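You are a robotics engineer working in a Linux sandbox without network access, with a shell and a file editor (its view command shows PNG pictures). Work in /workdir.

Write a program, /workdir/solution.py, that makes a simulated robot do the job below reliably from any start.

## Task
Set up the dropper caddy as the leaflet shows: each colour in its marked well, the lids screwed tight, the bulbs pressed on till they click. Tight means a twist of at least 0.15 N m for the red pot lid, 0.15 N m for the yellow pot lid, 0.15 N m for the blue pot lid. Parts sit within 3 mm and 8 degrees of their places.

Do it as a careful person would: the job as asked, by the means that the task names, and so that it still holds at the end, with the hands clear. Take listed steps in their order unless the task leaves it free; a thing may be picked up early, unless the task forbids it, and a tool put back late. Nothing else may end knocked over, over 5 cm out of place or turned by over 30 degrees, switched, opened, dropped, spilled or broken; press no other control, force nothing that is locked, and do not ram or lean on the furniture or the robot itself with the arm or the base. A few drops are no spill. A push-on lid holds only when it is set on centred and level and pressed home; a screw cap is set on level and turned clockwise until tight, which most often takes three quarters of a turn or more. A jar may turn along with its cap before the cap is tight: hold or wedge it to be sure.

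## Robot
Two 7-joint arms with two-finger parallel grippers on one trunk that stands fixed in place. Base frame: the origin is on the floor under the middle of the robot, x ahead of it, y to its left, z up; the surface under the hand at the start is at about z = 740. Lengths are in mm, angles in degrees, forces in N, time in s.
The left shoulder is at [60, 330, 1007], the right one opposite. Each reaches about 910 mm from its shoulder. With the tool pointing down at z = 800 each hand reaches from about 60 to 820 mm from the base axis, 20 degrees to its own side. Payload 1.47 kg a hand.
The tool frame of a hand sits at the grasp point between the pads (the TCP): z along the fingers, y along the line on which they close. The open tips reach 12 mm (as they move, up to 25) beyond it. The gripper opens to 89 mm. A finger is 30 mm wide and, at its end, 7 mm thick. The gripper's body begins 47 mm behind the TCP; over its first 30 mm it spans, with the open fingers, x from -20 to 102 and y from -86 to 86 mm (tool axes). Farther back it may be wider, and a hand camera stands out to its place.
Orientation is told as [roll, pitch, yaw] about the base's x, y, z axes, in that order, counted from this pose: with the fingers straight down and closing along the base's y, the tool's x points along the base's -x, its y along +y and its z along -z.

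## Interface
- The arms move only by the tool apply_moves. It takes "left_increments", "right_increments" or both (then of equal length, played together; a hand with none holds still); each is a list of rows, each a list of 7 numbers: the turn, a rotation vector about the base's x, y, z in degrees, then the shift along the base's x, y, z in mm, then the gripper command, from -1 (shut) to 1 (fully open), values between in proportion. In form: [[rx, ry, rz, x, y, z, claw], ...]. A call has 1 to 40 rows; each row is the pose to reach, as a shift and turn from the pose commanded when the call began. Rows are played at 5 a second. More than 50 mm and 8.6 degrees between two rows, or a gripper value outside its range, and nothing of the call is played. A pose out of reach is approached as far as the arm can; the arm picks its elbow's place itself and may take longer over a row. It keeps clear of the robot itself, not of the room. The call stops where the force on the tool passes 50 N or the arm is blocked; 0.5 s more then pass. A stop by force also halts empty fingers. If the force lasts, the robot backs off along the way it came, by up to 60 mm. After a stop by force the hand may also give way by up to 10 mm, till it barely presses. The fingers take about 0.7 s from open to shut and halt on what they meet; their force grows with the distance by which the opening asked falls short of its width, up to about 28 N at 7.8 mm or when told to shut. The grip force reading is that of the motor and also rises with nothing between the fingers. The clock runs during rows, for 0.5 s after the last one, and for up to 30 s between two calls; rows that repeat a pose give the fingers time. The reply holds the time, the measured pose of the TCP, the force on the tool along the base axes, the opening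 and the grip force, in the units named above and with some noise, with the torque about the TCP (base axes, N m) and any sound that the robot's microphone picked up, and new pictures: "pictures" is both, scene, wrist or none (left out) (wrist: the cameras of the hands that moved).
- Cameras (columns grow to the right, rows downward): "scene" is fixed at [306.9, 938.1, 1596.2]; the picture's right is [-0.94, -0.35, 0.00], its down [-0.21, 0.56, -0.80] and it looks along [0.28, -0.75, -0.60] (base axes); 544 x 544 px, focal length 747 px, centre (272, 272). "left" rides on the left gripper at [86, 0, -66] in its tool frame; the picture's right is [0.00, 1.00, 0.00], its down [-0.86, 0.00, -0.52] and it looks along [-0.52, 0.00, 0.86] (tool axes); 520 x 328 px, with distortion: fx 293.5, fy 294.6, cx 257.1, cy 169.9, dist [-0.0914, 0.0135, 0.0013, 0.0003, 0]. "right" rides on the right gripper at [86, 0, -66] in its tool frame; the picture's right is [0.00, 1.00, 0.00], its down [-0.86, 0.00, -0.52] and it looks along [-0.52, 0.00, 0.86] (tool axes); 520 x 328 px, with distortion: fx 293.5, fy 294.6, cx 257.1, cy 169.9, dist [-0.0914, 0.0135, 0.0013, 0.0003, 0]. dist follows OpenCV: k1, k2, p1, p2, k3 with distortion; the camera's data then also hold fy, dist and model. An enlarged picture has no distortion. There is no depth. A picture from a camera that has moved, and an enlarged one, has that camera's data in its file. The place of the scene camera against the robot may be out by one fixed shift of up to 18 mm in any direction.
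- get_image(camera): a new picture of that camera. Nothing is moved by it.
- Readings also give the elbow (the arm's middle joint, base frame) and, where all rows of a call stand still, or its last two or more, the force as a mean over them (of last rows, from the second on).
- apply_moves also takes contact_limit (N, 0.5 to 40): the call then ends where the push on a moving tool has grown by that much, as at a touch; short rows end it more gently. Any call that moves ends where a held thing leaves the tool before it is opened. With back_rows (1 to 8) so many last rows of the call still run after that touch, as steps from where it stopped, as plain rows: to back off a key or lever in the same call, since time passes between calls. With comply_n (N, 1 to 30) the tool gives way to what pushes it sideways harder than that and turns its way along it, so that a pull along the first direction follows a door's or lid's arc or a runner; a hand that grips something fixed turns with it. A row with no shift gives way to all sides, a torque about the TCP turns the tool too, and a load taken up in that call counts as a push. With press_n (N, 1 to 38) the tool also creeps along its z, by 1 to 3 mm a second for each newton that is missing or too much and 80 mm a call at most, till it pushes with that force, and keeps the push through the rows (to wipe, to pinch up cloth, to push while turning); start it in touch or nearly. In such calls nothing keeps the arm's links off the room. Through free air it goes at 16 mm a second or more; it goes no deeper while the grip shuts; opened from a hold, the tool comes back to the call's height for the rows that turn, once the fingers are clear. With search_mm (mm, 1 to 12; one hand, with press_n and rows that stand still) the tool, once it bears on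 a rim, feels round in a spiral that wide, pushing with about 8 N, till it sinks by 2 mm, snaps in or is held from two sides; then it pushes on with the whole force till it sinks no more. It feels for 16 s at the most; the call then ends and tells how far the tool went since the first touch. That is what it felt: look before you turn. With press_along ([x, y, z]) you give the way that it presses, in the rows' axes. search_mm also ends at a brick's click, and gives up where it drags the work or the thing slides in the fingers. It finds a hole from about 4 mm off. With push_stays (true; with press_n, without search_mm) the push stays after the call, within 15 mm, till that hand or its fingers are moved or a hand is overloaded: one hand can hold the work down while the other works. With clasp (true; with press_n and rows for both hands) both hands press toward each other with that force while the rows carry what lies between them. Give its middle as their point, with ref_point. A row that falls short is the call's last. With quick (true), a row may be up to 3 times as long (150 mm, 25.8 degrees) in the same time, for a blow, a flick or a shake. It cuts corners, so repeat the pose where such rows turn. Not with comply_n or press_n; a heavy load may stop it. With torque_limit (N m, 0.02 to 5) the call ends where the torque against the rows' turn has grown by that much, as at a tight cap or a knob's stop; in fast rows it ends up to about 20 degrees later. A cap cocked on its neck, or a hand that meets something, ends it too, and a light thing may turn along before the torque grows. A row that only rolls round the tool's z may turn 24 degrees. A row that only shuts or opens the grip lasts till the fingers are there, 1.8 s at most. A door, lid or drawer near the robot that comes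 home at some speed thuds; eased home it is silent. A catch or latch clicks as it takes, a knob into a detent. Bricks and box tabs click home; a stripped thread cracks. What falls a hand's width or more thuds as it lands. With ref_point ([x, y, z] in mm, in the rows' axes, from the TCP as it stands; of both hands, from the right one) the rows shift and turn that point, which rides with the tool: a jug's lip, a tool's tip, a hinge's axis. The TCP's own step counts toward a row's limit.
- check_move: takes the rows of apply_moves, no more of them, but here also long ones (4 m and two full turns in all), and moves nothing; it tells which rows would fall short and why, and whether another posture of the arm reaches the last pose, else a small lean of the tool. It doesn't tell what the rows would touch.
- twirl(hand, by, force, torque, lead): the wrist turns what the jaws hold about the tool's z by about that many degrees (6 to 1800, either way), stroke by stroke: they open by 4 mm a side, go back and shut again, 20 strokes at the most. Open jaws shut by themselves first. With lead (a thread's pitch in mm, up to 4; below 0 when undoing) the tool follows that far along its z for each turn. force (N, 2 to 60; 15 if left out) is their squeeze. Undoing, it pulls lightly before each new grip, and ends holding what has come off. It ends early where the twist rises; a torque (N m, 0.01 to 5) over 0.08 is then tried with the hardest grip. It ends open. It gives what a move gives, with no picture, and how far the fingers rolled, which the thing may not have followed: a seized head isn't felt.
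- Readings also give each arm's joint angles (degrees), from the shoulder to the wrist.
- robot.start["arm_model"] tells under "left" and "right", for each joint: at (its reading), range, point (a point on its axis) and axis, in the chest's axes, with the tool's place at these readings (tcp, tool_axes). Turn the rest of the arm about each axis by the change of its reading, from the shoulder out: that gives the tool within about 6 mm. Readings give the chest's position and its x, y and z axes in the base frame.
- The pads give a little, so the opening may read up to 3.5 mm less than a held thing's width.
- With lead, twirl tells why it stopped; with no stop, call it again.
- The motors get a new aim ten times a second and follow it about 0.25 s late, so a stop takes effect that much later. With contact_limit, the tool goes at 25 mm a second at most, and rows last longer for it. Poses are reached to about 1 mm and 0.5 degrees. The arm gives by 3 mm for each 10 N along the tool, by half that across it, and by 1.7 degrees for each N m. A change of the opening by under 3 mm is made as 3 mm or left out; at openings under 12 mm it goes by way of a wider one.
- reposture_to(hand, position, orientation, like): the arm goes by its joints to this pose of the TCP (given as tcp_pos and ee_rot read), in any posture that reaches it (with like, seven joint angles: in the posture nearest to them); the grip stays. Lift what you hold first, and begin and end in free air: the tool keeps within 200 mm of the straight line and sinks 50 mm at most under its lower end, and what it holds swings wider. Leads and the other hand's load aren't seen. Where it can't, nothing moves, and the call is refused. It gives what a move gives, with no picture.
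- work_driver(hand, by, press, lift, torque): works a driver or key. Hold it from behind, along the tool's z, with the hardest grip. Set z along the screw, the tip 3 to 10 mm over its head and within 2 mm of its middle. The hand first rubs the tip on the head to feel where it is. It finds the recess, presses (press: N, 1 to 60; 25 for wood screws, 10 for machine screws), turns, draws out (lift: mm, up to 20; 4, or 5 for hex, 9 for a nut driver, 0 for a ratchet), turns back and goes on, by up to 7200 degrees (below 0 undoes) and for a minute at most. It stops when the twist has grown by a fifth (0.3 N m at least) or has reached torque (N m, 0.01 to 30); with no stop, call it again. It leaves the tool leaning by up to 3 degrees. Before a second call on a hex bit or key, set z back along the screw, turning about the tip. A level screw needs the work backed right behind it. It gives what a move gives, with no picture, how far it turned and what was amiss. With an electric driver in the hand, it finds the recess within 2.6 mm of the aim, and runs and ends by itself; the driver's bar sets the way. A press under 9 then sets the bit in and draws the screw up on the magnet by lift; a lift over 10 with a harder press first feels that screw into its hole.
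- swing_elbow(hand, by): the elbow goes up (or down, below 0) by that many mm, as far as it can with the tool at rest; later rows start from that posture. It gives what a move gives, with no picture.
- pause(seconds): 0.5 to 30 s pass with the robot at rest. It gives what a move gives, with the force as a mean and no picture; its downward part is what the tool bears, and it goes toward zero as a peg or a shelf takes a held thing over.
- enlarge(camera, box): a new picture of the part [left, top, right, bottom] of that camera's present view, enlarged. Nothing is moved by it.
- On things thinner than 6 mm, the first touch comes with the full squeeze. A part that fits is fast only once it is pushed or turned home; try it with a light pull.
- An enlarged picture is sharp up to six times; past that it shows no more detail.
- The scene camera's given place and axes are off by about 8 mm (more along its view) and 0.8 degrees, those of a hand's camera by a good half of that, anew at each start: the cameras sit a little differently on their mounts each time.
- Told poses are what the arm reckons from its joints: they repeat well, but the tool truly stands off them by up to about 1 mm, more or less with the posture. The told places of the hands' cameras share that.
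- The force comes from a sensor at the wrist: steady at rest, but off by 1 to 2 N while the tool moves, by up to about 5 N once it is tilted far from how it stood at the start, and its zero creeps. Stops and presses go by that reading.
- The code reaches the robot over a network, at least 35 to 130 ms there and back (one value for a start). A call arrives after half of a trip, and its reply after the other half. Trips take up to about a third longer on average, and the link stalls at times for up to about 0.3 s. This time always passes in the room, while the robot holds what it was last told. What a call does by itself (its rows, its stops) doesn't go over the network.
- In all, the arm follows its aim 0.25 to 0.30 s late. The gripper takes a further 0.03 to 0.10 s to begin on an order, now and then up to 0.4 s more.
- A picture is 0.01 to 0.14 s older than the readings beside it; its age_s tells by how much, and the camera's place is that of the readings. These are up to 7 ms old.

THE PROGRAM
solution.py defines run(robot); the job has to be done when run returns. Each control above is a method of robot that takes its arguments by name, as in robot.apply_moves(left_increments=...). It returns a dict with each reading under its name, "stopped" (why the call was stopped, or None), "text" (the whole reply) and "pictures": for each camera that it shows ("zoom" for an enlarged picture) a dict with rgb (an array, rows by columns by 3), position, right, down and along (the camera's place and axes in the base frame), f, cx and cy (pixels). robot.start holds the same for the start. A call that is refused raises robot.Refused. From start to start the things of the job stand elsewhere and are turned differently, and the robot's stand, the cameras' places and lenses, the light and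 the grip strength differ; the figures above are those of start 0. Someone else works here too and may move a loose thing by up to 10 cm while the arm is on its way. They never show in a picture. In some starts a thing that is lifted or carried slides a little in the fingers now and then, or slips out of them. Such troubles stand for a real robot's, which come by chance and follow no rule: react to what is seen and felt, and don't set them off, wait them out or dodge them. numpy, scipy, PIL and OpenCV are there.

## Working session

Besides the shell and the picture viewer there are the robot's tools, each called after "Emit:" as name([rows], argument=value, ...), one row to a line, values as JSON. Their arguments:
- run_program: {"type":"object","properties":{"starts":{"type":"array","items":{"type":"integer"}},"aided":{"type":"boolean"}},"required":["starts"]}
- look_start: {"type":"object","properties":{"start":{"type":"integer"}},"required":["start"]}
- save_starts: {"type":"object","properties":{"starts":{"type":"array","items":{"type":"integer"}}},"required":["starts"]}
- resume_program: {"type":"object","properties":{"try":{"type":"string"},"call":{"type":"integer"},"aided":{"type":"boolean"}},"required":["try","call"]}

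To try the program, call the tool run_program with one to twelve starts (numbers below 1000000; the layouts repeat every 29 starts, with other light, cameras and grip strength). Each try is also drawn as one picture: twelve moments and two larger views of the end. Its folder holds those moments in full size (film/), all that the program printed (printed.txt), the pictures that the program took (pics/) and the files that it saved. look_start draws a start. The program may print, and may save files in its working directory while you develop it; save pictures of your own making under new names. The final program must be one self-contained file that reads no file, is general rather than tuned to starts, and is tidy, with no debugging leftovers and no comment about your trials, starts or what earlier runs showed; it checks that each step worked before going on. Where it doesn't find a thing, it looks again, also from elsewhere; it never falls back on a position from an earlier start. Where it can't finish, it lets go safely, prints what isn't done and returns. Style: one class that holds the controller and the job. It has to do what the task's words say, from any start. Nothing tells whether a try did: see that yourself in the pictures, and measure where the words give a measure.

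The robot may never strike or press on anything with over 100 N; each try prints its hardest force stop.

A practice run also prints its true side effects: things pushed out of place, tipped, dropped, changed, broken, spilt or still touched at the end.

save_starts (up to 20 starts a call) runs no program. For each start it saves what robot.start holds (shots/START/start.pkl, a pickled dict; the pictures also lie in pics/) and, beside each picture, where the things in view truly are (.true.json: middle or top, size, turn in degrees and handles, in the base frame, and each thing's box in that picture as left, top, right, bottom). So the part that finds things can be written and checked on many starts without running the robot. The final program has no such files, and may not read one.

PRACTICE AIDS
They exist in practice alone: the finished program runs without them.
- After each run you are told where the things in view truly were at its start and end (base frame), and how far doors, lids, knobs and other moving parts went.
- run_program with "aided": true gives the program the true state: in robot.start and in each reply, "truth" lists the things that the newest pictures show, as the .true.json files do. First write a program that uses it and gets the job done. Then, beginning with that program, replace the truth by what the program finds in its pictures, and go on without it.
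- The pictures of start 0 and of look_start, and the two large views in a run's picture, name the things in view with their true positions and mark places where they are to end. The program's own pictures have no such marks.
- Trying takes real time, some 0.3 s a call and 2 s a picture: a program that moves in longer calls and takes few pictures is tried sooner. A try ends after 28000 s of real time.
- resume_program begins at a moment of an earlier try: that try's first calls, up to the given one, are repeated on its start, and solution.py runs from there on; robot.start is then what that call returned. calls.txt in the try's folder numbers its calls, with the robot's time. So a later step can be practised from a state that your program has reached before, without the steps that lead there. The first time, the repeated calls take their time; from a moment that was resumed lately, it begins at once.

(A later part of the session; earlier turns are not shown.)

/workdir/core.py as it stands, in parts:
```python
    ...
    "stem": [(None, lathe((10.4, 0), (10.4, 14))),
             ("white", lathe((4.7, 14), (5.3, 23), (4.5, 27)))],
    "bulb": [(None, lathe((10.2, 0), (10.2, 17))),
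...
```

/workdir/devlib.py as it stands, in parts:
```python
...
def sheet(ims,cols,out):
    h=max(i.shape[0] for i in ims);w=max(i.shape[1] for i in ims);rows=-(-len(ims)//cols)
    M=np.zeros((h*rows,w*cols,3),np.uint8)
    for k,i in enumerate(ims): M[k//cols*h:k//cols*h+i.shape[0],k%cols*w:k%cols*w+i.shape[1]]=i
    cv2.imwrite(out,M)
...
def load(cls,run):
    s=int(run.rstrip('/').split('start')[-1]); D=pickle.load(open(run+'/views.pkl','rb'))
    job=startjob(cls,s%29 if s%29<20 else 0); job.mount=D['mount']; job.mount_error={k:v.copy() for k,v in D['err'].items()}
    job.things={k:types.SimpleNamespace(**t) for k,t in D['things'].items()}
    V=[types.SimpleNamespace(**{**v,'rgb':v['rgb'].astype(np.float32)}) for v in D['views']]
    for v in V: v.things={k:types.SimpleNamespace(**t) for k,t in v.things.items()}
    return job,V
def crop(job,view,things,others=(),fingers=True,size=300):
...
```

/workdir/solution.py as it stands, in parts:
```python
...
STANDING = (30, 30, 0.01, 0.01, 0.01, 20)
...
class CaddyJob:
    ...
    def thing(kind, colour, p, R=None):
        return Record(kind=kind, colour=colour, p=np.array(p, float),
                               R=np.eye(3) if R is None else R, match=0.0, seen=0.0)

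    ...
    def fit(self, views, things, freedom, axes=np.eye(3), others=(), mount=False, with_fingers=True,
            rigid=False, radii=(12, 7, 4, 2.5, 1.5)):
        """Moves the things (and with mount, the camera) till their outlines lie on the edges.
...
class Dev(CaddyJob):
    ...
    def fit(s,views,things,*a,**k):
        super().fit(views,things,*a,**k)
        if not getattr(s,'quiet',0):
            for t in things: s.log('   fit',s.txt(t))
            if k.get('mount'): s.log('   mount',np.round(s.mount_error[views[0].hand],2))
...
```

```bash
cd /workdir && cat job3.py job4.py dev.py e9.py mk.sh st.py
```

```text
    def slide_caddy(self, shift, angle):
        """Takes the wall between two wells and slides the caddy over the table."""
        caddy, opening, wall = self.things[CADDY], 68.0, 39.4

        def grip(side, heading, lean, shift=np.zeros(3), angle=0.0):
            R = tool_axes(bearing(caddy.R[:, 0]) + angle + heading, lean)
            tip = caddy.p + shift + turn("z", angle) @ caddy.R @ [side * WELL_PITCH / 2, WELL_Y, -11]
            return tip - R[:, 2] * self.fingertip(wall), R

        hand, *way = max(
            ((h, s, a, lean) for h in HANDS for s in (-1, 1) for a in (-90, 90) for lean in (0, 12, 24)),
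            key=lambda o: self.merit(o[0], *grip(*o[1:]), opening, [caddy]) - 0.3 * o[3]
            + self.merit(o[0], *grip(*o[1:], shift, angle), opening, [caddy]) + 10 * (o[0] == "left"))
        self.take_over(hand)
        self.opening[hand] = opening
        if self.approach(hand, CADDY, lambda: grip(*way)):
            self.jaws(hand, 0)
            if abs(self.width(hand) - wall) < 4:
                self.move(hand, grip(*way, shift, angle), step=10, rest=1)
                self.note(self.thing(*CADDY, caddy.p + shift, turn("z", angle) @ caddy.R))
            self.let_go(hand, opening)
            if self.spot(self.snap(hand), CADDY) is not None:
                return
        self.look_for(hand, CADDY)

    def fetch_caddy(self):
        """Slides the caddy to where both hands can work on all its wells, unless it stands so."""
        for _ in range(3):
            if CADDY in self.astray or self.strain(np.array([self.seat("pot", c)[:2] for c in COLOURS])) < 45:
                return
            self.take_over("left")
            middle = self.things[CADDY].p[:2]
            views = [self.overview("left", *middle + way) for way in ((-190, 0), (-40, 0))]
            if self.spot(views[-1], CADDY) is None:
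                self.look_for("left", CADDY)
                continue
            x, y, angle = self.plan_slide(views)
            if np.hypot(x, y) + 2 * abs(angle) < 15:
                return
            self.slide_caddy(np.array([x, y, 0]), angle)

    # ------------------------------------------------------------------ taking parts

    def approach(self, hand, key, grip):
        """Brings the open hand round the thing; grip() gives the pose for where it now is."""
        size = 200.0 if key == CADDY else 60.0
        p, R = grip()
        self.travel(hand, p + UP * 55, R, max(self.height_over(self.pose(hand)[0], p, 70) + 45, p[2] + 55))
        if self.spot(self.snap(hand, p, size), key) is None:
            return False
        p, R = grip()
        touched = self.move(hand, (p + UP * 45, R), (p, R), step=5, rest=1, contact_limit=5)
        if touched or self.spot(self.snap(hand, p, size), key, within=6) is None:
            self.move(hand, self.rise(hand, p[2] + 55))
            return False
        if np.linalg.norm(grip()[0] - self.pose(hand)[0]) > 1.5:
            self.move(hand, grip(), rest=1)
        return True

    def let_go(self, hand, opening):
        self.held = None
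        self.jaws(hand, opening)
        self.move(hand, self.rise(hand, self.pose(hand)[0][2] + 60), step=20, rest=1)

    def grip_pose(self, kind, origin, heading, lean):
        """The pose of the tool that holds a part upright with its origin there."""
        size, R, back = PARTS[kind], tool_axes(heading, lean), 0.35 * lean
        height = size.tips + (15 - back) * np.sin(np.radians(lean))
        return origin + UP * height - R @ [-back, 0, self.fingertip(size.width)], R

    def best_heading(self, kind, origin, axes, lean, ignore):
        """The merit and the heading of the best grip pose; a pot is held by its flats."""
        size = PARTS[kind]
        headings = (bearing(axes[:, 0]) + np.arange(0, 360, 90) if kind == "pot"
                    else self.outward(size.hand, origin) + np.arange(-120, 121, 15))
        return max((self.merit(size.hand, *self.grip_pose(kind, origin, h, lean), size.width + 22,
                               ignore, size.mouth + 40), h) for h in headings)

    def seat_heading(self, part, lean):
        caddy = self.things[CADDY]
        return self.best_heading(part.kind, self.seat(part.kind, part.colour), caddy.R, lean,
                                 [part, caddy, *self.stack(part.colour)])

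    def plan_grip(self, part):
        """The lean and the heading with which to take the part, so that it can also be put in place."""
        plans = []
        for lean in (0, 10, 20, 30):
            merit, heading = self.best_heading(part.kind, part.p, part.R, lean, [part])
            plans.append((merit + self.seat_heading(part, lean)[0] - 0.8 * lean, lean, heading))
        return max(plans)[1:]

    def pick(self, part):
        """Takes the part and draws it off its stand. A bulb is squeezed only once it is off its peg."""
        key, size = (part.kind, part.colour), PARTS[part.kind]
        hand, yaw = size.hand, bearing(part.R[:, 0])
        lean, heading = self.plan_grip(part)
        self.opening[hand] = size.width + 22

        def grip():
            spun = wrap(bearing(part.R[:, 0]) - yaw, 90) if part.kind == "pot" else 0
            return self.grip_pose(part.kind, part.p, heading + spun, lean)

        if not self.approach(hand, key, grip):
            return False
        self.jaws(hand, 22 if part.kind == "bulb" else 0)
        p, R = self.pose(hand)
        offset = R.T @ (part.p - p) * [1, 0, 1]
        self.held = Record(part=part, hand=hand, lean=lean, offset=offset, axes=R.T @ turn("z", self.heading(R)),
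                           source=(p, R))
        if not -7 < self.width(hand) - size.width < 4:
            self.let_go(hand, size.width + 22)
            return False
        if part.kind == "bulb":
            for _ in range(3):
                if not self.move(hand, (p + UP * 16, R), step=3):
                    break
            self.jaws(hand, 0)
        return True

    def holding(self):
        size = PARTS[self.held.part.kind]
        return 0.55 * size.width < self.width(self.held.hand) < size.width + 12

    def check_hold(self, view):
        """Measures how far the held part has slid down between the fingers. A bulb is flattened."""
        held, part = self.held, self.held.part
        flat = np.diag([1, min(view.width / 30.4, 1) if part.kind == "bulb" else 1, 1])
        seen = self.thing(part.kind, part.colour, part.p, view.R @ flat @ held.axes)
        self.fit([view], [seen], SLIDING, others=self.stack(part.colour), with_fingers=False,
                 radii=(8, 5, 3, 2, 1.5))
        self.log('   hold', round((seen.p - part.p)[2], 1), round(seen.match, 2), self.txt(part))
        if seen.match > 0.35 and seen.p[2] < part.p[2] - 1.5:
            held.offset = held.offset + view.R.T @ (seen.p - part.p)

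    # ------------------------------------------------------------------ putting parts in place

    def over_seat(self, heading, lift):
        """The pose of the tool that holds the part upright, that high over its seat."""
        held, part = self.held, self.held.part
        R = tool_axes(heading, held.lean)
        R = Rotation.align_vectors([UP], [R @ held.axes[:, 2]])[0].as_matrix() @ R
        if part.kind == "pot":
            R = turn("z", wrap(bearing(self.things[CADDY].R[:, 0]) - bearing(R @ held.axes[:, 0]), 90)) @ R
        return self.seat(part.kind, part.colour) + UP * lift - R @ held.offset, R

    def carry(self, p, R):
        """Carries the held part low over whatever is in the way. False if it is lost."""
        hand, part = self.held.hand, self.held.part
        floor = self.height_over(part.p, p, 45, [part])
        height = floor + 15 - PARTS[part.kind].foot + self.pose(hand)[0][2] - part.p[2]
        self.travel(hand, p, R, height, step=25)
        return self.holding()

    def line_up(self):
        """Brings the held part just over its seat. Returns the heading; None if that fails."""
        hand, part = self.held.hand, self.held.part
        mouth = PARTS[part.kind].mouth
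        for _ in range(4):
            heading = self.seat_heading(part, self.held.lean)[1]
            if not self.carry(*self.over_seat(heading, mouth + 36)):
                return None
            view = self.snap(hand)
            if self.spot(view, CADDY) is None:
                if not self.look_for(hand, CADDY):
                    return None
                continue
            view = self.snap(hand, part.p + UP * (PARTS[part.kind].foot / 2 - 10), 55)
            if part.kind in ("lid", "bulb"):
                below = self.stack(part.colour)[-1]
                self.spot(view, (below.kind, below.colour), within=3)
            self.check_hold(view)
            if not self.move(hand, self.over_seat(heading, mouth + 30), self.over_seat(heading, mouth + 4),
                             step=5, rest=1, contact_limit=4):
                if self.spot(self.snap(hand), CADDY, within=3) is not None:
                    return heading
        return None

    def lift(self):
        """How high the held part is over its seat."""
        part = self.held.part
        return part.p[2] - self.seat(part.kind, part.colour)[2]

    def insert(self, heading):
        """Lowers the part till it touches, and feels for the opening if that is too early."""
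        hand, kind = self.held.hand, self.held.part.kind
        enough = {"pot": 10, "lid": 8, "stem": 15, "bulb": 6}[kind]
        self.move(hand, self.over_seat(heading, -4), step=4, contact_limit=4)
        for options in ({"press_n": 10 if kind == "bulb" else 6}, {"press_n": 10, "search_mm": 5}):
            if self.holding() and self.lift() > enough:
                self.move(hand, rest=5, press_along=[0, 0, -1], **options)
        return self.holding() and self.lift() <= enough

    def click(self):
        """Presses the bulb harder and harder till it is heard to snap on."""
        for force in (22, 27, 32):
            self.move("right", rest=5, press_n=force, press_along=[0, 0, -1])
            if "snap" in self.state["text"]:
                return True
        return False

    def install(self, kind, colour):
        """One attempt to get this part into its place."""
        key, size = (kind, colour), PARTS[kind]
        hand = size.hand
        self.take_over(hand)
        if any(k in self.astray and not self.look_for(hand, k) for k in (CADDY, key)):
            return False
        part = self.things[key]
        if not self.pick(part):
            self.astray.add(key)
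            return False
        heading = self.line_up()
        done = heading is not None and self.insert(heading)
        self.log('INSERT', key, done, self.txt(part))
        if not done:
            raise RuntimeError("lost")
        if kind == "lid":
            done = self.screw(colour)
        elif kind == "bulb":
            done = self.click()
        self.let_go(hand, size.width + 18)
        part.p, part.R = self.seat(kind, colour), turn("z", bearing(part.R[:, 0]))
        self.placed.append(key)
        self.log('DONE', key, done, self.spot(self.snap(hand, part.p + UP * size.top / 2), key, within=3))
        return done

    def work(self):
        self.get_acquainted()
        self.fetch_caddy()
        for kind in PARTS:
            self.check(kind)
            for colour in COLOURS:
                if not any(self.install(kind, colour) for _ in range(3)):
                    raise RuntimeError("failed")
        for hand in HANDS:
            self.park(hand)

    def swing_range(self, p, ignore):
        """The widest run of headings that the upright left hand can sweep at this point."""
        headings = self.outward("left", p) + np.arange(-120, 121, 10)
        free = [self.room(p, tool_axes(h), 60, ignore) > 4 for h in headings]
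        runs = [(b - a, a, b) for a in range(len(free)) for b in range(a, len(free)) if all(free[a:b + 1])]
        _, first, last = max(runs, default=(0, 0, 0))
        return headings[first], headings[last]

    def twist(self, angle, step, **options):
        """Turns the left hand clockwise. Returns how far it got and whether it was stopped."""
        before = self.heading(self.pose("left")[1])
        rows = [[0, 0, -a, 0, 0, 0, -1] for a in np.linspace(0, angle, int(np.ceil(abs(angle) / step)) + 1)[1:]]
        stopped = self.call("apply_moves", left_increments=rows + rows[-1:], **options)["stopped"]
        return wrap(before - self.heading(self.pose("left")[1])), bool(stopped)

    def screw(self, colour):
        """Turns the lid, stroke by stroke, till it holds against the hand at rest."""
        lid, pot = self.things["lid", colour], self.things["pot", colour]
        p = pot.p + UP * (61.5 + self.fingertip(43))
        low, high = self.swing_range(p, [lid, pot])
        left = 0 if self.held.lean else (self.heading(self.pose("left")[1]) - low + 30) % 360 - 30
        self.held = None
        total, snug = 0.0, False
        for _ in range(40):
            if left < 10:
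                self.jaws("left", 60)
                left = min(high - low, 60 if snug else 360)
                self.move("left", (p + UP * 2, tool_axes(low + left)))
                self.move("left", (p, tool_axes(low + left)), rest=1)
                self.jaws("left", 0)
            if snug:
                left -= self.twist(2.5, 2.5)[0]
                if self.state["left_ft_torque"][2] > 0.26:
                    return True
            else:
                step = 6 if total < 440 else 3
                turned, snug = self.twist(min(left, 150 if total < 300 else 460 - total if total < 440 else 110), step,
                                          press_n=4, torque_limit=0.12)
                total, left = total + turned, left - turned
                self.log('  total', round(total), self.tr(lid), self.tr(pot))
        return False


import pickle as _pk, time as _tm
_NAME={'pot':'dye pot','lid':'pot lid','stem':'dropper stem','bulb':'dropper bulb'}
class Dev(CaddyJob):
    def __init__(s,robot):
        s.truth={t['name']:t for t in robot.start.get('truth',[])}; s.shots=[]; s.out=open('trace.txt','w'); s.n=0
        super().__init__(robot); s.tap(robot)
    def tap(s,real):
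        class Tap:
            Refused=real.Refused; start=real.start
            def __getattr__(_,name):
                def f(**kw):
                    r=getattr(real,name)(**kw); s.n+=1
                    for t in r.get('truth',[]) or []: s.truth[t['name']]=t
                    if name not in('enlarge','get_image','check_move'):
                        h=kw.get('hand') or ('left' if 'left_increments' in kw else 'right')
                        o={k:v for k,v in kw.items() if 'increments' not in k and k!='hand'}
                        ex=[l for l in r['text'].split('\n') if not l.startswith(('left_','right_','t:','chest','left joints','right joints'))]
                        s.log(f"#{s.n} {name[:5]} {h[0]} t={r['t']} p={r[h+'_tcp_pos']} r={r[h+'_ee_rot']} F={r.get(h+'_mean force',r[h+'_force'])} T={r[h+'_ft_torque']} w={r[h+'_gripper_width']} g={r[h+'_grasp_force']} j7={r[h+'_joint angles'][6]} {o or ''} {' | '.join(ex).replace('the commanded pose now lies on the row','').replace('the force on the tool changed by as much as was asked','TOUCH')[:300]}")
                    return r
                return f
        s.robot=Tap()
    def log(s,*a): print(*a,file=s.out,flush=True)
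    def snap(s,hand,*a,**k):
        v=super().snap(hand,*a,**k)
        d=dict(vars(v)); d['rgb']=np.round(v.rgb).astype(np.uint8); d.update(n=s.n,truth=dict(s.truth),err=s.mount_error[hand].copy(),things={k:dict(vars(t)) for k,t in s.things.items()})
        v.n=s.n; s.shots.append(d); s.log(f'#{s.n} snap {hand} view {len(s.shots)-1}')
        return v
    def tr(s,t):
        T=s.truth.get('dropper caddy base' if t.kind=='caddy' else t.colour+' '+_NAME[t.kind])
        return '' if T is None else f" true {T['centre'][:2]} z{T['foot_top_z']} yaw {T['yaw']} tilt {T['tilt']}"
    def txt(s,t): return f"{t.colour or ''} {t.kind} {np.round(t.p,1).tolist()} yaw {bearing(t.R[:,0]):.1f} tilt {np.degrees(np.arccos(min(1,t.R[2,2]))):.1f} match {t.match:.2f} seen {t.seen:.2f}"+s.tr(t)
    def fit(s,views,things,*a,**k):
        super().fit(views,things,*a,**k)
        if not getattr(s,'quiet',0):
            for t in things: s.log('   fit',s.txt(t))
            if k.get('mount'): s.log('   mount',np.round(s.mount_error[views[0].hand],2))
    def candidates(s,*a,**k):
        s.quiet=1; r=super().candidates(*a,**k); s.quiet=0
        for t in sorted(r,key=lambda t:-t.match)[:2]:
            if t.match>.4: s.log('   cand',s.txt(t))
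        return r
    def caddy_candidates(s,*a,**k):
        s.quiet=1; r=super().caddy_candidates(*a,**k); s.quiet=0
        for t in sorted(r,key=lambda t:-t.match)[:1]: s.log('   cand',s.txt(t))
        return r
    def dump(s): _pk.dump(dict(views=s.shots,mount=s.mount,err=s.mount_error,things={k:dict(vars(t)) for k,t in s.things.items()}),open('views.pkl','wb'))
    def check(s,name):
        d={k:v for k,v in vars(s).items() if k not in('robot','out','shots')}
        _pk.dump(d,open(f'ck_{name}.pkl','wb')); s.log('CHECKPOINT',name,'call',s.n); print('checkpoint',name,s.n)
    @classmethod
    def resume(cls,robot,path):
        d=_pk.load(open(path,'rb')); s=cls.__new__(cls); vars(s).update(d); s.shots=[]; s.out=open('trace.txt','w'); s.tap(robot); return s

def run(robot):
    j=Dev(robot)
    try: j.work()
    except RuntimeError as e:
        print('GAVE UP',e); j.log('GAVE UP',e)
        if j.held:
            h=j.held.hand; j.snap(h); j.call('pause',seconds=2); j.overview(h,*j.pose(h)[0][:2]); j.log('END',j.txt(j.held.part))
    finally: j.dump()
#!/bin/sh
cd /workdir; cat core.py job1.py job2.py job3.py $(ls job[4-9].py 2>/dev/null) dev.py "$@" > solution.py && python3 -c "import solution"
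import sys,re,glob,numpy as np
for run in sorted(glob.glob(f'runs/{sys.argv[1]}_*'),key=lambda r:int(r.split('start')[1])):
    L=open(run+'/trace.txt').read().split('\n'); out=[]
    for l in L:
        m=re.match(r'\s+hold (\S+) (\S+) (\w+) (\w+) \[(.*?)\].*?(?:true \[(.*?)\] z\[(.*?),.*tilt (\d+))?$',l)
        if m:
            e=''
            if m[6]:
                p=np.array(eval(m[5])); t=np.array(eval(m[6])); z=float(m[7])+(66 if m[4]=='stem' else 0); d=np.linalg.norm(t-p[:2])
                if d>1.8 or abs(z-p[2])>1.5 or int(m[8])>1: e=f'true(xy{d:.1f},z{z-p[2]:.1f},tilt{m[8]})'
            if e or abs(float(m[1]))>1.5 or float(m[2])<.4: out.append(f'{m[3][0]}{m[4]} hold {m[1]} m{m[2]} {e}')
        if l.startswith('DONE') and (' False' in l or 'None' in l): out.append(l[:60])
        if l.startswith(('GAVE','END','NOTE','Traceback')): out.append(re.sub('match.*true','true',l)[:170])
        if re.search('left the tool|thud|crack|search_mm|blocked|50 N|reach',l): out.append(l.split(' r=')[0]+' '+l.split('j7=')[1][5:95])
    print(run[5:],sum(l.startswith('DONE') for l in L),'done;',' ; '.join(out))
```

```bash
cd /workdir; for s in 2 8; do echo == $s; sed -n '/CHECKPOINT stem/,$p' runs/016_start$s/trace.txt | cut -c1-230 | tail -32; done
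```

```text
== 2
   fit red bulb [487.1, -181.9, 745.0] yaw -5.7 tilt 0.0 match 1.00 seen 0.47 true [487.0, -183.0] z[745.0, 794.0] yaw -88.0 tilt 0
   fit yellow bulb [551.0, -135.4, 745.0] yaw 0.3 tilt 0.0 match 0.00 seen 0.00 true [551.0, -136.0] z[745.0, 794.0] yaw -88.0 tilt 0
   cand yellow bulb [663.2, -162.8, 744.8] yaw 0.5 tilt 0.0 match 0.42 seen 1.00 true [551.0, -136.0] z[745.0, 794.0] yaw -88.0 tilt 0
   fit  caddy [537.9, 61.6, 772.0] yaw 173.5 tilt 0.0 match 0.89 seen 0.26 true [538.0, 60.0] z[740.0, 772.0] yaw 173.0 tilt 0
   fit blue stem [661.3, -112.5, 815.0] yaw -4.4 tilt 0.0 match 0.59 seen 1.00 true [661.0, -115.0] z[749.0, 842.0] yaw -88.0 tilt 0
   fit yellow stem [663.1, -176.5, 815.0] yaw 0.9 tilt 0.0 match 0.79 seen 1.00 true [663.0, -177.0] z[749.0, 842.0] yaw -88.0 tilt 0
#193 apply r t=368.4 p=[664.2, -239.1, 899.7] r=[-0.1, 9.8, -171.7] F=[0.26, -0.16, -0.29] T=[0.05, -0.02, -0.01] w=43.0 g=0.1 j7=-0.5  
#194 snap right view 55
   fit red stem [665.2, -238.9, 815.0] yaw -4.2 tilt 0.0 match 0.60 seen 1.00 true [665.0, -239.0] z[749.0, 842.0] yaw -88.0 tilt 0
#195 apply r t=371.5 p=[664.2, -238.9, 845.1] r=[0.2, 10.2, -171.2] F=[-0.1, -0.3, 0.0] T=[0.06, -0.02, 0.01] w=43.0 g=0.1 j7=-0.9 {'contact_limit': 5} 
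#196 snap right view 56
   fit red stem [665.4, -239.4, 815.0] yaw 0.9 tilt 0.0 match 0.51 seen 1.00 true [665.0, -239.0] z[749.0, 842.0] yaw -88.0 tilt 0
#197 apply r t=372.6 p=[664.6, -238.9, 899.5] r=[0.2, 10.2, -171.2] F=[-0.1, -0.4, -0.3] T=[0.07, -0.01, 0.01] w=43.0 g=0.0 j7=-0.7  
#198 apply r t=374.6 p=[618.7, -238.9, 1023.5] r=[-0.3, 27.9, 180.0] F=[-0.25, -0.45, 0.2] T=[0.1, -0.01, 0.04] w=43.0 g=0.1 j7=15.9  
#199 snap right view 57
   cand red stem [665.4, -239.1, 816.2] yaw 1.2 tilt 0.0 match 0.96 seen 1.00 true [665.0, -239.0] z[749.0, 842.0] yaw -88.0 tilt 0
   cand red stem [506.0, -191.4, 815.1] yaw 0.3 tilt 0.0 match 0.44 seen 0.52 true [665.0, -239.0] z[749.0, 842.0] yaw -88.0 tilt 0
   fit blue bulb [553.6, -225.5, 745.0] yaw -3.8 tilt 0.0 match 1.00 seen 1.00 true [554.0, -226.0] z[745.0, 794.0] yaw -88.0 tilt 0
   fit red bulb [487.1, -182.0, 745.0] yaw -5.2 tilt 0.0 match 1.00 seen 0.47 true [487.0, -183.0] z[745.0, 794.0] yaw -88.0 tilt 0
   fit yellow bulb [551.0, -135.4, 745.0] yaw 0.3 tilt 0.0 match 0.00 seen 0.00 true [551.0, -136.0] z[745.0, 794.0] yaw -88.0 tilt 0
   cand yellow bulb [663.5, -163.0, 744.8] yaw 0.7 tilt 0.0 match 0.42 seen 1.00 true [551.0, -136.0] z[745.0, 794.0] yaw -88.0 tilt 0
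   fit  caddy [538.1, 61.4, 772.0] yaw 173.4 tilt 0.0 match 0.91 seen 0.26 true [538.0, 60.0] z[740.0, 772.0] yaw 173.0 tilt 0
   fit blue stem [661.4, -112.8, 815.0] yaw -3.4 tilt 0.0 match 0.59 seen 1.00 true [661.0, -115.0] z[749.0, 842.0] yaw -88.0 tilt 0
   fit yellow stem [663.3, -176.8, 815.0] yaw 1.1 tilt 0.0 match 0.76 seen 1.00 true [663.0, -177.0] z[749.0, 842.0] yaw -88.0 tilt 0
#200 apply r t=377.1 p=[664.3, -239.1, 900.1] r=[0.1, 10.1, -171.6] F=[0.17, -0.33, -0.49] T=[0.08, -0.01, 0.01] w=43.0 g=0.0 j7=-0.2  
#201 snap right view 58
   fit red stem [665.1, -239.1, 815.0] yaw -6.6 tilt 0.0 match 0.57 seen 1.00 true [665.0, -239.0] z[749.0, 842.0] yaw -88.0 tilt 0
#202 apply r t=380.4 p=[665.2, -239.3, 844.6] r=[0.1, 10.1, -171.6] F=[-0.1, -0.3, -0.1] T=[0.07, -0.01, 0.01] w=43.0 g=0.0 j7=-0.3 {'contact_limit': 5} 
#203 snap right view 59
   fit red stem [665.5, -239.3, 815.0] yaw -10.5 tilt 0.0 match 0.51 seen 1.00 true [665.0, -239.0] z[749.0, 842.0] yaw -88.0 tilt 0
#204 apply r t=381.6 p=[665.3, -239.2, 900.4] r=[0.1, 10.2, -171.6] F=[-0.2, -0.3, -0.1] T=[0.07, -0.02, 0.02] w=43.0 g=0.1 j7=-0.2  
GAVE UP failed
== 8
#215 apply r t=414.4 p=[667.1, -55.1, 899.6] r=[-0.3, 10.1, -155.7] F=[0.0, 0.1, -0.5] T=[-0.01, 0.0, 0.0] w=42.5 g=0.1 j7=3.8  
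#216 apply r t=416.8 p=[623.0, -55.0, 1022.0] r=[-0.1, 27.8, 179.8] F=[-0.38, -0.21, 0.02] T=[0.0, -0.02, 0.0] w=42.5 g=0.1 j7=41.9  
#217 snap right view 64
   cand blue stem [668.0, -54.8, 816.7] yaw -0.9 tilt 0.0 match 1.00 seen 1.00 true [668.0, -54.0] z[749.0, 842.0] yaw -86.0 tilt 0
   cand blue stem [769.8, -330.3, 815.2] yaw 1.3 tilt 0.0 match 0.44 seen 0.42 true [668.0, -54.0] z[749.0, 842.0] yaw -86.0 tilt 0
   fit blue bulb [565.0, -174.4, 745.0] yaw -2.9 tilt 0.0 match 0.00 seen 0.00 true [565.0, -169.0] z[745.0, 794.0] yaw -86.0 tilt 0
   fit red bulb [496.2, -132.7, 745.0] yaw 9.4 tilt 0.0 match 0.00 seen 0.00 true [497.0, -130.0] z[745.0, 794.0] yaw -86.0 tilt 0
   fit yellow bulb [558.2, -80.6, 745.0] yaw -0.9 tilt 0.0 match 1.00 seen 1.00 true [558.0, -80.0] z[745.0, 794.0] yaw -86.0 tilt 0
   fit  caddy [542.4, 52.4, 772.0] yaw -8.4 tilt 0.0 match 0.94 seen 0.24 true [542.0, 53.0] z[740.0, 772.0] yaw -8.0 tilt 0
#218 apply r t=419.7 p=[666.7, -55.4, 899.6] r=[0.3, 10.1, -155.5] F=[0.02, 0.04, -0.32] T=[0.01, -0.02, 0.0] w=42.5 g=0.1 j7=4.3  
#219 snap right view 65
   fit blue stem [667.9, -54.8, 815.0] yaw -1.0 tilt 0.0 match 0.61 seen 1.00 true [668.0, -54.0] z[749.0, 842.0] yaw -86.0 tilt 0
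#220 apply r t=422.8 p=[667.1, -55.3, 844.7] r=[0.0, 9.8, -155.6] F=[-0.2, 0.1, 0.0] T=[-0.01, -0.02, 0.0] w=42.5 g=0.1 j7=4.6 {'contact_limit': 5} 
#221 snap right view 66
   fit blue stem [668.4, -55.0, 815.0] yaw 21.4 tilt 0.0 match 0.55 seen 1.00 true [668.0, -54.0] z[749.0, 842.0] yaw -86.0 tilt 0
#222 apply r t=423.9 p=[666.7, -55.5, 898.8] r=[0.0, 9.8, -155.6] F=[-0.1, -0.1, -0.8] T=[0.0, -0.01, 0.0] w=42.5 g=0.1 j7=4.0  
#223 apply r t=426.3 p=[623.9, -54.5, 1022.6] r=[-0.4, 28.2, 179.7] F=[-0.2, -0.08, -0.15] T=[0.01, 0.0, 0.01] w=42.5 g=0.1 j7=42.3  
#224 snap right view 67
   cand blue stem [668.3, -54.8, 816.6] yaw -0.3 tilt 0.0 match 1.00 seen 1.00 true [668.0, -54.0] z[749.0, 842.0] yaw -86.0 tilt 0
   cand blue stem [768.1, -330.4, 815.1] yaw 0.3 tilt 0.0 match 0.47 seen 0.35 true [668.0, -54.0] z[749.0, 842.0] yaw -86.0 tilt 0
   fit blue bulb [565.0, -174.4, 745.0] yaw -2.9 tilt 0.0 match 0.00 seen 0.00 true [565.0, -169.0] z[745.0, 794.0] yaw -86.0 tilt 0
   fit red bulb [496.2, -132.7, 745.0] yaw 9.4 tilt 0.0 match 0.00 seen 0.00 true [497.0, -130.0] z[745.0, 794.0] yaw -86.0 tilt 0
   fit yellow bulb [558.5, -80.7, 745.0] yaw 0.2 tilt 0.0 match 1.00 seen 1.00 true [558.0, -80.0] z[745.0, 794.0] yaw -86.0 tilt 0
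   fit  caddy [542.9, 52.4, 772.0] yaw -8.4 tilt 0.0 match 0.95 seen 0.26 true [542.0, 53.0] z[740.0, 772.0] yaw -8.0 tilt 0
#225 apply r t=429.1 p=[667.5, -55.1, 900.0] r=[0.2, 9.9, -155.6] F=[0.02, -0.24, -0.39] T=[0.03, 0.0, 0.01] w=42.5 g=0.0 j7=4.3  
#226 snap right view 68
   fit blue stem [667.9, -54.9, 815.0] yaw 5.1 tilt 0.0 match 0.60 seen 1.00 true [668.0, -54.0] z[749.0, 842.0] yaw -86.0 tilt 0
#227 apply r t=432.4 p=[666.5, -55.7, 845.1] r=[0.2, 9.9, -155.6] F=[0.1, -0.1, 0.0] T=[0.02, 0.03, 0.01] w=42.5 g=0.1 j7=5.0 {'contact_limit': 5} 
#228 snap right view 69
   fit blue stem [668.0, -55.1, 815.0] yaw 10.2 tilt 0.0 match 0.53 seen 1.00 true [668.0, -54.0] z[749.0, 842.0] yaw -86.0 tilt 0
#229 apply r t=433.6 p=[665.7, -56.1, 900.0] r=[0.2, 9.9, -155.6] F=[0.0, 0.0, -0.7] T=[0.0, 0.0, 0.0] w=42.5 g=0.0 j7=4.3  
GAVE UP failed
```

```bash
cd /workdir && cat devlib.py t6.py t7.py
```

```text
import pickle, numpy as np, cv2, json, types
def draw(job,view,things,others=(),scale=1.5,fingers=True):
    im=cv2.resize(np.clip(view.rgb,0,255).astype(np.uint8)[...,::-1],None,fx=scale,fy=scale)
    for k,paint,pts,n,c in job.outlines(view,things,others,fingers):
        if len(pts):
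            for q in job.project(view,pts)[0]: cv2.circle(im,tuple(np.round((q+.5)*scale-.5).astype(int)),1 if scale>1.4 else 0,(255,0,255),-1)
    return im
def sheet(ims,cols,out):
    h=max(i.shape[0] for i in ims);w=max(i.shape[1] for i in ims);rows=-(-len(ims)//cols)
    M=np.zeros((h*rows,w*cols,3),np.uint8)
    for k,i in enumerate(ims): M[k//cols*h:k//cols*h+i.shape[0],k%cols*w:k%cols*w+i.shape[1]]=i
    cv2.imwrite(out,M)
def truth(s):
    th={}
    for c in ('scene','left','right'):
        for t in json.load(open(f'/workdir/shots/{s}/pics/000_{c}.true.json'))['things']: th[t['name']]=t
    return th
NAME={'pot':'dye pot','lid':'pot lid','stem':'dropper stem','bulb':'dropper bulb'}
def tname(kind,colour): return 'dropper caddy base' if kind=='caddy' else colour+' '+NAME[kind]
def startjob(cls,s):
    return cls(types.SimpleNamespace(start=pickle.load(open(f'/workdir/shots/{s}/start.pkl','rb'))))
def startview(job,h):
    pic=job.lens[h];K=np.array([[pic['f'],0,pic['cx']-.5],[0,pic['fy'],pic['cy']-.5],[0,0,1]]);K2=np.array([[263.4,0,256.4],[0,263.4,170.2],[0,0,1]])
    im=cv2.undistort(pic['rgb'],K,np.array(pic['dist']),None,K2);p,R=job.pose(h)
    return types.SimpleNamespace(hand=h,rgb=cv2.GaussianBlur(im.astype(np.float32),(0,0),.6),f=263.4,centre=K2[:2,2],p=p,R=R,width=88.8)
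def load(cls,run):
    s=int(run.rstrip('/').split('start')[-1]); D=pickle.load(open(run+'/views.pkl','rb'))
    job=startjob(cls,s%29 if s%29<20 else 0); job.mount=D['mount']; job.mount_error={k:v.copy() for k,v in D['err'].items()}
    job.things={k:types.SimpleNamespace(**t) for k,t in D['things'].items()}
    V=[types.SimpleNamespace(**{**v,'rgb':v['rgb'].astype(np.float32)}) for v in D['views']]
    for v in V: v.things={k:types.SimpleNamespace(**t) for k,t in v.things.items()}
    return job,V
def crop(job,view,things,others=(),fingers=True,size=300):
    O=[o for o in job.outlines(view,things,others,fingers) if len(o[2])]
    if not O: return np.zeros((size,size,3),np.uint8)
    P=np.vstack([job.project(view,o[2])[0] for o in O]); c=(P.min(0)+P.max(0))/2; h=(P.max(0)-P.min(0)).max()/2*1.15+4; k=size/2/h
    M=np.array([[k,0,size/2-k*c[0]],[0,k,size/2-k*c[1]]])
    im=cv2.warpAffine(np.clip(view.rgb,0,255).astype(np.uint8)[...,::-1],M,(size,size),flags=cv2.INTER_CUBIC)
    for _,paint,pts,n,_ in O:
        q,l=job.project(view,pts); pm=view.f/l[:,2].mean(); g=job.edges(view,q,n,paint,max(2,2.5*pm))
        for a,b,nn in zip(q,g,n):
            f=lambda z:tuple(np.round(z*k+M[:,2]).astype(int).tolist())
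            col=(0,0,0) if np.isnan(b) else (0,255,0) if abs(b)<max(1,.7*pm) else (255,0,255)
            cv2.circle(im,f(a),1,col,-1)
            if not np.isnan(b): cv2.line(im,f(a),f(a+b*nn),col,1)
    return im
import sys,numpy as np,devlib as D
from solution import *
job,V=D.load(CaddyJob,sys.argv[1])
ims=[]
for a in sys.argv[2:]:
    i,kind,col=a.split(',')[:3]; v=V[int(i)]
    job.things=v.things; t=v.things[kind,col or None]
    ims.append(D.draw(job,v,[t],[u for u in v.things.values() if u is not t],scale=0.85))
D.sheet(ims,3,'v/a.png')
import sys,re,numpy as np,devlib as D
from solution import *
ims=[]
for run in sys.argv[1:]:
    job,V=D.load(CaddyJob,'runs/'+run); seen=set(); line=''
    for l in open(f'runs/{run}/trace.txt'):
        m=re.match(r'#\d+ snap \w+ view (\d+)',l)
        if m: i=int(m[1])
        m=re.match(r'\s+hold \[(.*?)\] (\S+) (\S+) (\S+) (\w+) (\w+) ',l)
        if not m or (m[6],m[5]) in seen: continue
        key=(m[6],m[5]); seen.add(key); v=V[i]; job.things=v.things; part=v.things[key]
        out=[]
        for dz0 in (0,5,9):
            fl=np.diag([1,min(v.width/30.4,1) if key[0]=='bulb' else 1,1])
            t=job.thing(*key,part.p+[0,0,dz0],v.R@fl@v.R.T@part.R)
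            others=[u for k,u in v.things.items() if k[1]==key[1] and k!=key and abs(u.p-part.p)[:2].max()<10]
            job.fit([v],[t],(.01,.01,10,.01,.01,.01),with_fingers=False,others=others,radii=(8,5,3,2,1.5))
            out.append(f'{t.p[2]-part.p[2]:.1f}')
            if dz0==0: mt=t.match; ims.append(D.crop(job,v,[t],others,False,210))
        line+=f"{key[1][0]}{key[0]} {'/'.join(out)} m{mt:.2f}; "
    print(line)
D.sheet(ims[:24],6,'v/a.png')
```

```bash
cd /workdir && cat > t8.py <<'E'
import sys,numpy as np,devlib as D
from solution import *
ims=[]
for a in sys.argv[1:]:
    run,i,kind,col=a.split(',')
    job,V=D.load(CaddyJob,'runs/'+run); v=V[int(i)]; job.things=v.things; t=v.things[kind,col or None]
    o=[u for u in v.things.values() if u is not t]
    n=job.thing(kind,col or None,t.p,t.R); job.fit([v],[n],STANDING,others=o); print(a,n.p.round(1),round(n.match,2),round(n.seen,2))
    ims.append(D.crop(job,v,[n],o,size=330))
D.sheet(ims,4,'v/a.png')
E
grep -n "DONE ('stem'" -B3 runs/016_start5/trace.txt runs/016_start10/trace.txt | cut -c1-200 | grep -E "snap|fit"; python3 t8.py 016_start2,55,stem,red 016_start2,56,stem,red 016_start8,65,stem,blue 016_start8,66,stem,blue
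```

```text
runs/016_start5/trace.txt-316-#195 snap right view 56
runs/016_start5/trace.txt-317-   fit red stem [497.3, -91.5, 829.0] yaw 24.6 tilt 0.0 match 0.30 seen 0.40 true [496.0, -93.0] z[763.0, 856.0] yaw -38.0 tilt 0
runs/016_start5/trace.txt-339-#209 snap right view 62
runs/016_start5/trace.txt-340-   fit yellow stem [571.8, -53.1, 829.0] yaw 27.1 tilt 0.0 match 0.35 seen 0.40 true [571.0, -53.0] z[763.0, 856.0] yaw -27.0 tilt 0
runs/016_start5/trace.txt-362-#223 snap right view 68
runs/016_start5/trace.txt-363-   fit blue stem [647.6, -11.8, 829.0] yaw 28.2 tilt 0.0 match 0.30 seen 0.41 true [646.0, -13.0] z[763.0, 856.0] yaw -29.0 tilt 0
runs/016_start10/trace.txt-338-#205 snap right view 57
runs/016_start10/trace.txt-339-   fit red stem [644.9, 17.8, 829.0] yaw 28.0 tilt 0.0 match 0.20 seen 0.38 true [643.0, 17.0] z[763.0, 856.0] yaw -66.0 tilt 0
runs/016_start10/trace.txt-361-#219 snap right view 63
runs/016_start10/trace.txt-362-   fit yellow stem [562.8, 46.3, 829.0] yaw 37.5 tilt 0.0 match 0.67 seen 0.47 true [562.0, 46.0] z[763.0, 856.0] yaw -65.0 tilt 0
runs/016_start10/trace.txt-384-#233 snap right view 69
runs/016_start10/trace.txt-385-   fit blue stem [483.5, 75.3, 829.0] yaw 51.8 tilt 0.0 match 0.24 seen 0.41 true [482.0, 74.0] z[763.0, 856.0] yaw -63.0 tilt 0
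016_start2,55,stem,red [ 665.2 -238.9  815. ] 0.59 1.0
016_start2,56,stem,red [ 665.4 -239.4  815. ] 0.56 1.0
016_start8,65,stem,blue [667.9 -54.8 815. ] 0.62 1.0
016_start8,66,stem,blue [668.4 -54.9 815. ] 0.53 1.0
```

View /workdir/v/a.png

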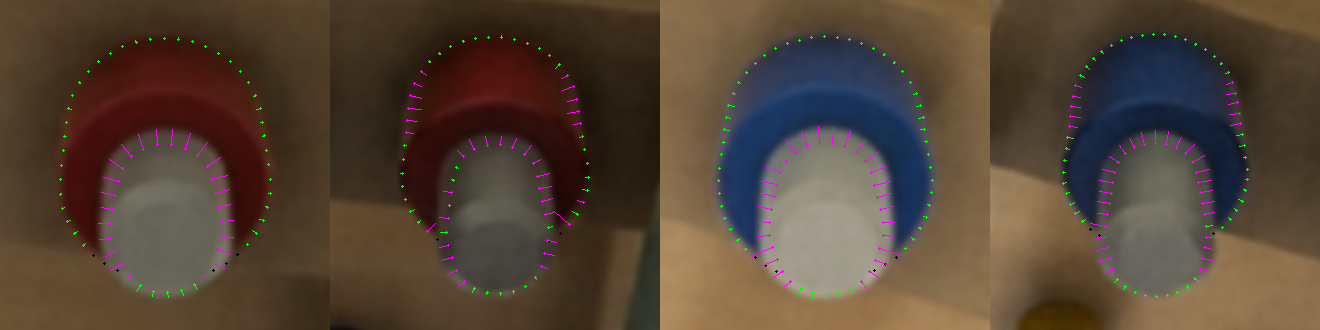

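```bash
cd /workdir && sed -i 's/lathe((4.7, 14), (5.3, 23), (4.5, 27))/lathe((6, 14), (6.2, 24), (4.8, 27))/' core.py && ./mk.sh e9.py && python3 t8.py 016_start2,55,stem,red 016_start2,56,stem,red 016_start8,65,stem,blue 016_start8,66,stem,blue 016_start5,56,stem,red 016_start5,62,stem,yellow 016_start5,68,stem,blue 016_start10,57,stem,red
```

```text
016_start2,55,stem,red [ 665.3 -238.9  815. ] 0.94 1.0
016_start2,56,stem,red [ 665.3 -239.4  815. ] 0.81 1.0
016_start8,65,stem,blue [667.9 -54.8 815. ] 0.93 1.0
016_start8,66,stem,blue [668.4 -54.9 815. ] 0.89 1.0
016_start5,56,stem,red [496.5 -92.7 829. ] 1.0 0.45
016_start5,62,stem,yellow [570.7 -53.4 829. ] 0.93 0.46
016_start5,68,stem,blue [646.  -12.2 829. ] 0.93 0.45
016_start10,57,stem,red [643.3  17.5 829. ] 0.98 0.43
```

View /workdir/v/a.png

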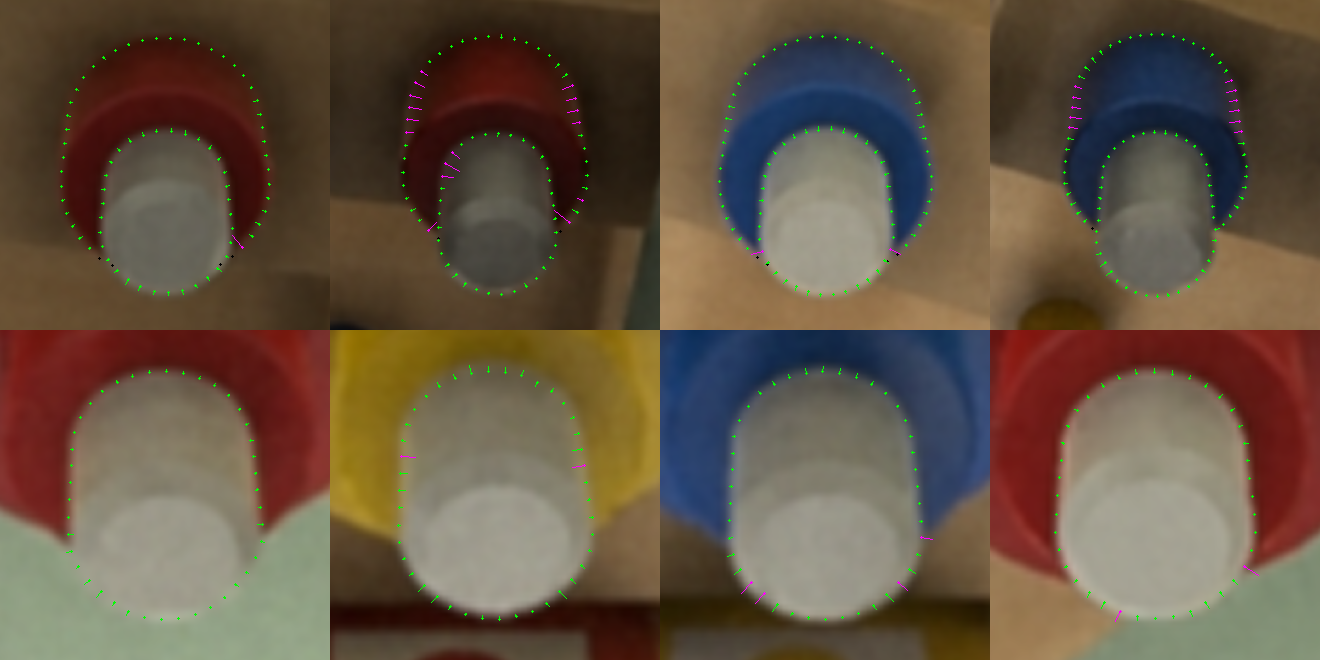

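```bash
cd /workdir; sed -n '/#280 /,/#296 /p' runs/016_start5/trace.txt | cut -c1-330; python3 - <<'E'
import pickle
s=pickle.load(open('/workdir/shots/0/start.pkl','rb'))
for h in ('left','right'):
    print(s['arm_model'][h]['range'])
E
grep -E "^(28[0-9]|29[0-9])" runs/016_start5/calls.txt | head -3
```

```text
#280 apply r t=503.8 p=[526.4, -354.8, 788.9] r=[0.1, 0.0, 176.7] F=[-0.34, -0.34, -0.27] T=[0.05, -0.05, 0.0] w=24.8 g=7.9 j7=19.6  
#281 apply r t=505.6 p=[526.1, -354.5, 805.0] r=[0.1, 0.0, 176.7] F=[-0.1, -0.5, -0.5] T=[0.07, -0.03, -0.01] w=24.8 g=7.9 j7=17.9  
#282 apply r t=506.8 p=[526.2, -354.5, 805.1] r=[0.1, 0.0, 176.7] F=[-0.19, -0.55, -0.43] T=[0.07, -0.06, -0.01] w=21.7 g=26.4 j7=17.9  
#283 apply r t=511.6 p=[642.3, -20.5, 953.8] r=[-0.1, -0.1, -152.4] F=[-0.7, 0.1, -0.4] T=[-0.01, -0.09, 0.02] w=21.7 g=25.9 j7=25.0  right hand out of reach, approached as far as the arm can: row 21 (row 21: joint 1 at its end (1 is at the shoulder); short by 11.0 mm and 1.0 degrees)
#284 snap right view 91
   fit  caddy [575.4, -61.0, 772.0] yaw 28.5 tilt 0.0 match 1.00 seen 0.36 true [575.0, -61.0] z[740.0, 772.0] yaw 28.0 tilt 0
#285 snap right view 92
   fit blue stem [647.7, -11.0, 829.0] yaw 29.9 tilt 0.0 match 0.41 seen 0.38 true [646.0, -13.0] z[763.0, 856.0] yaw -29.0 tilt 0
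   fit blue bulb [642.1, -20.5, 909.9] yaw 27.5 tilt 0.1 match 0.61 seen 0.82 true [642.0, -21.0] z[910.0, 960.0] yaw -65.0 tilt 0
   hold 0.0 0.61 blue bulb [642.1, -20.5, 909.9] yaw 27.6 tilt 0.2 match 0.52 seen 0.18 true [642.0, -21.0] z[910.0, 960.0] yaw -65.0 tilt 0
#286 apply r t=515.2 p=[645.9, -13.7, 904.5] r=[0.1, -0.1, -151.5] F=[-0.2, 0.0, -0.3] T=[0.0, -0.04, 0.0] w=30.8 g=28.1 j7=25.9 {'contact_limit': 4} 
#287 snap right view 93
   fit  caddy [575.0, -60.7, 772.0] yaw 28.5 tilt 0.0 match 1.00 seen 0.27 true [575.0, -61.0] z[740.0, 772.0] yaw 28.0 tilt 0
#288 apply r t=517.4 p=[645.3, -12.3, 887.1] r=[0.1, -0.1, -151.4] F=[0.1, -0.2, 0.8] T=[0.03, -0.01, 0.0] w=30.8 g=27.8 j7=26.7 {'contact_limit': 4} stopped in row 6 (right hand): TOUCH; 's line, as far along as the tool got
INSERT ('bulb', 'blue') True blue bulb [645.2, -12.4, 843.2] yaw 28.6 tilt 0.1 match 0.52 seen 0.18 true [645.0, -13.0] z[844.0, 893.0] yaw -64.0 tilt 0
#289 apply r t=519.2 p=[646.1, -11.8, 885.3] r=[0.0, 0.4, -151.4] F=[-1.11, -1.93, 16.07] T=[-0.27, 0.01, 0.01] w=30.8 g=28.1 j7=26.9 {'press_n': 22, 'press_along': [0, 0, -1]} heard: snap
#290 apply r t=521.2 p=[645.7, -11.9, 885.7] r=[0.0, 0.4, -151.4] F=[-0.07, -0.32, 0.15] T=[0.02, -0.02, 0.0] w=47.6 g=0.0 j7=27.0  
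#291 apply r t=522.6 p=[645.4, -14.0, 930.2] r=[0.4, 0.0, -151.4] F=[-0.1, -0.3, -0.3] T=[0.04, -0.02, 0.0] w=47.6 g=0.0 j7=24.8  
#292 snap right view 94
   fit blue bulb [645.7, -12.0, 843.0] yaw 28.2 tilt 0.0 match 1.00 seen 0.72 true [646.0, -12.0] z[843.0, 892.0] yaw -64.0 tilt 0
DONE ('bulb', 'blue') True 0.5425518412612269
#293 apply r t=523.5 p=[645.1, -15.1, 936.5] r=[0.0, 0.4, -151.4] F=[0.0, -0.2, -0.1] T=[0.02, -0.02, 0.0] w=47.6 g=0.1 j7=24.9  right hand out of reach, approached as far as the arm can: row 1 (row 1: joint 1 at its end (1 is at the shoulder); short by 18.0 mm and 0.0 degrees)
[[-175.0, 175.0], [-116.0, 118.0], [-175.0, 175.0], [-3.0, 181.0], [-175.0, 175.0], [-95.0, 178.0], [-175.0, 175.0]]
[[-175.0, 175.0], [-116.0, 118.0], [-175.0, 175.0], [-3.0, 181.0], [-175.0, 175.0], [-95.0, 178.0], [-175.0, 175.0]]
280 503.8 s apply_moves
281 505.6 s apply_moves
282 506.8 s apply_moves
```

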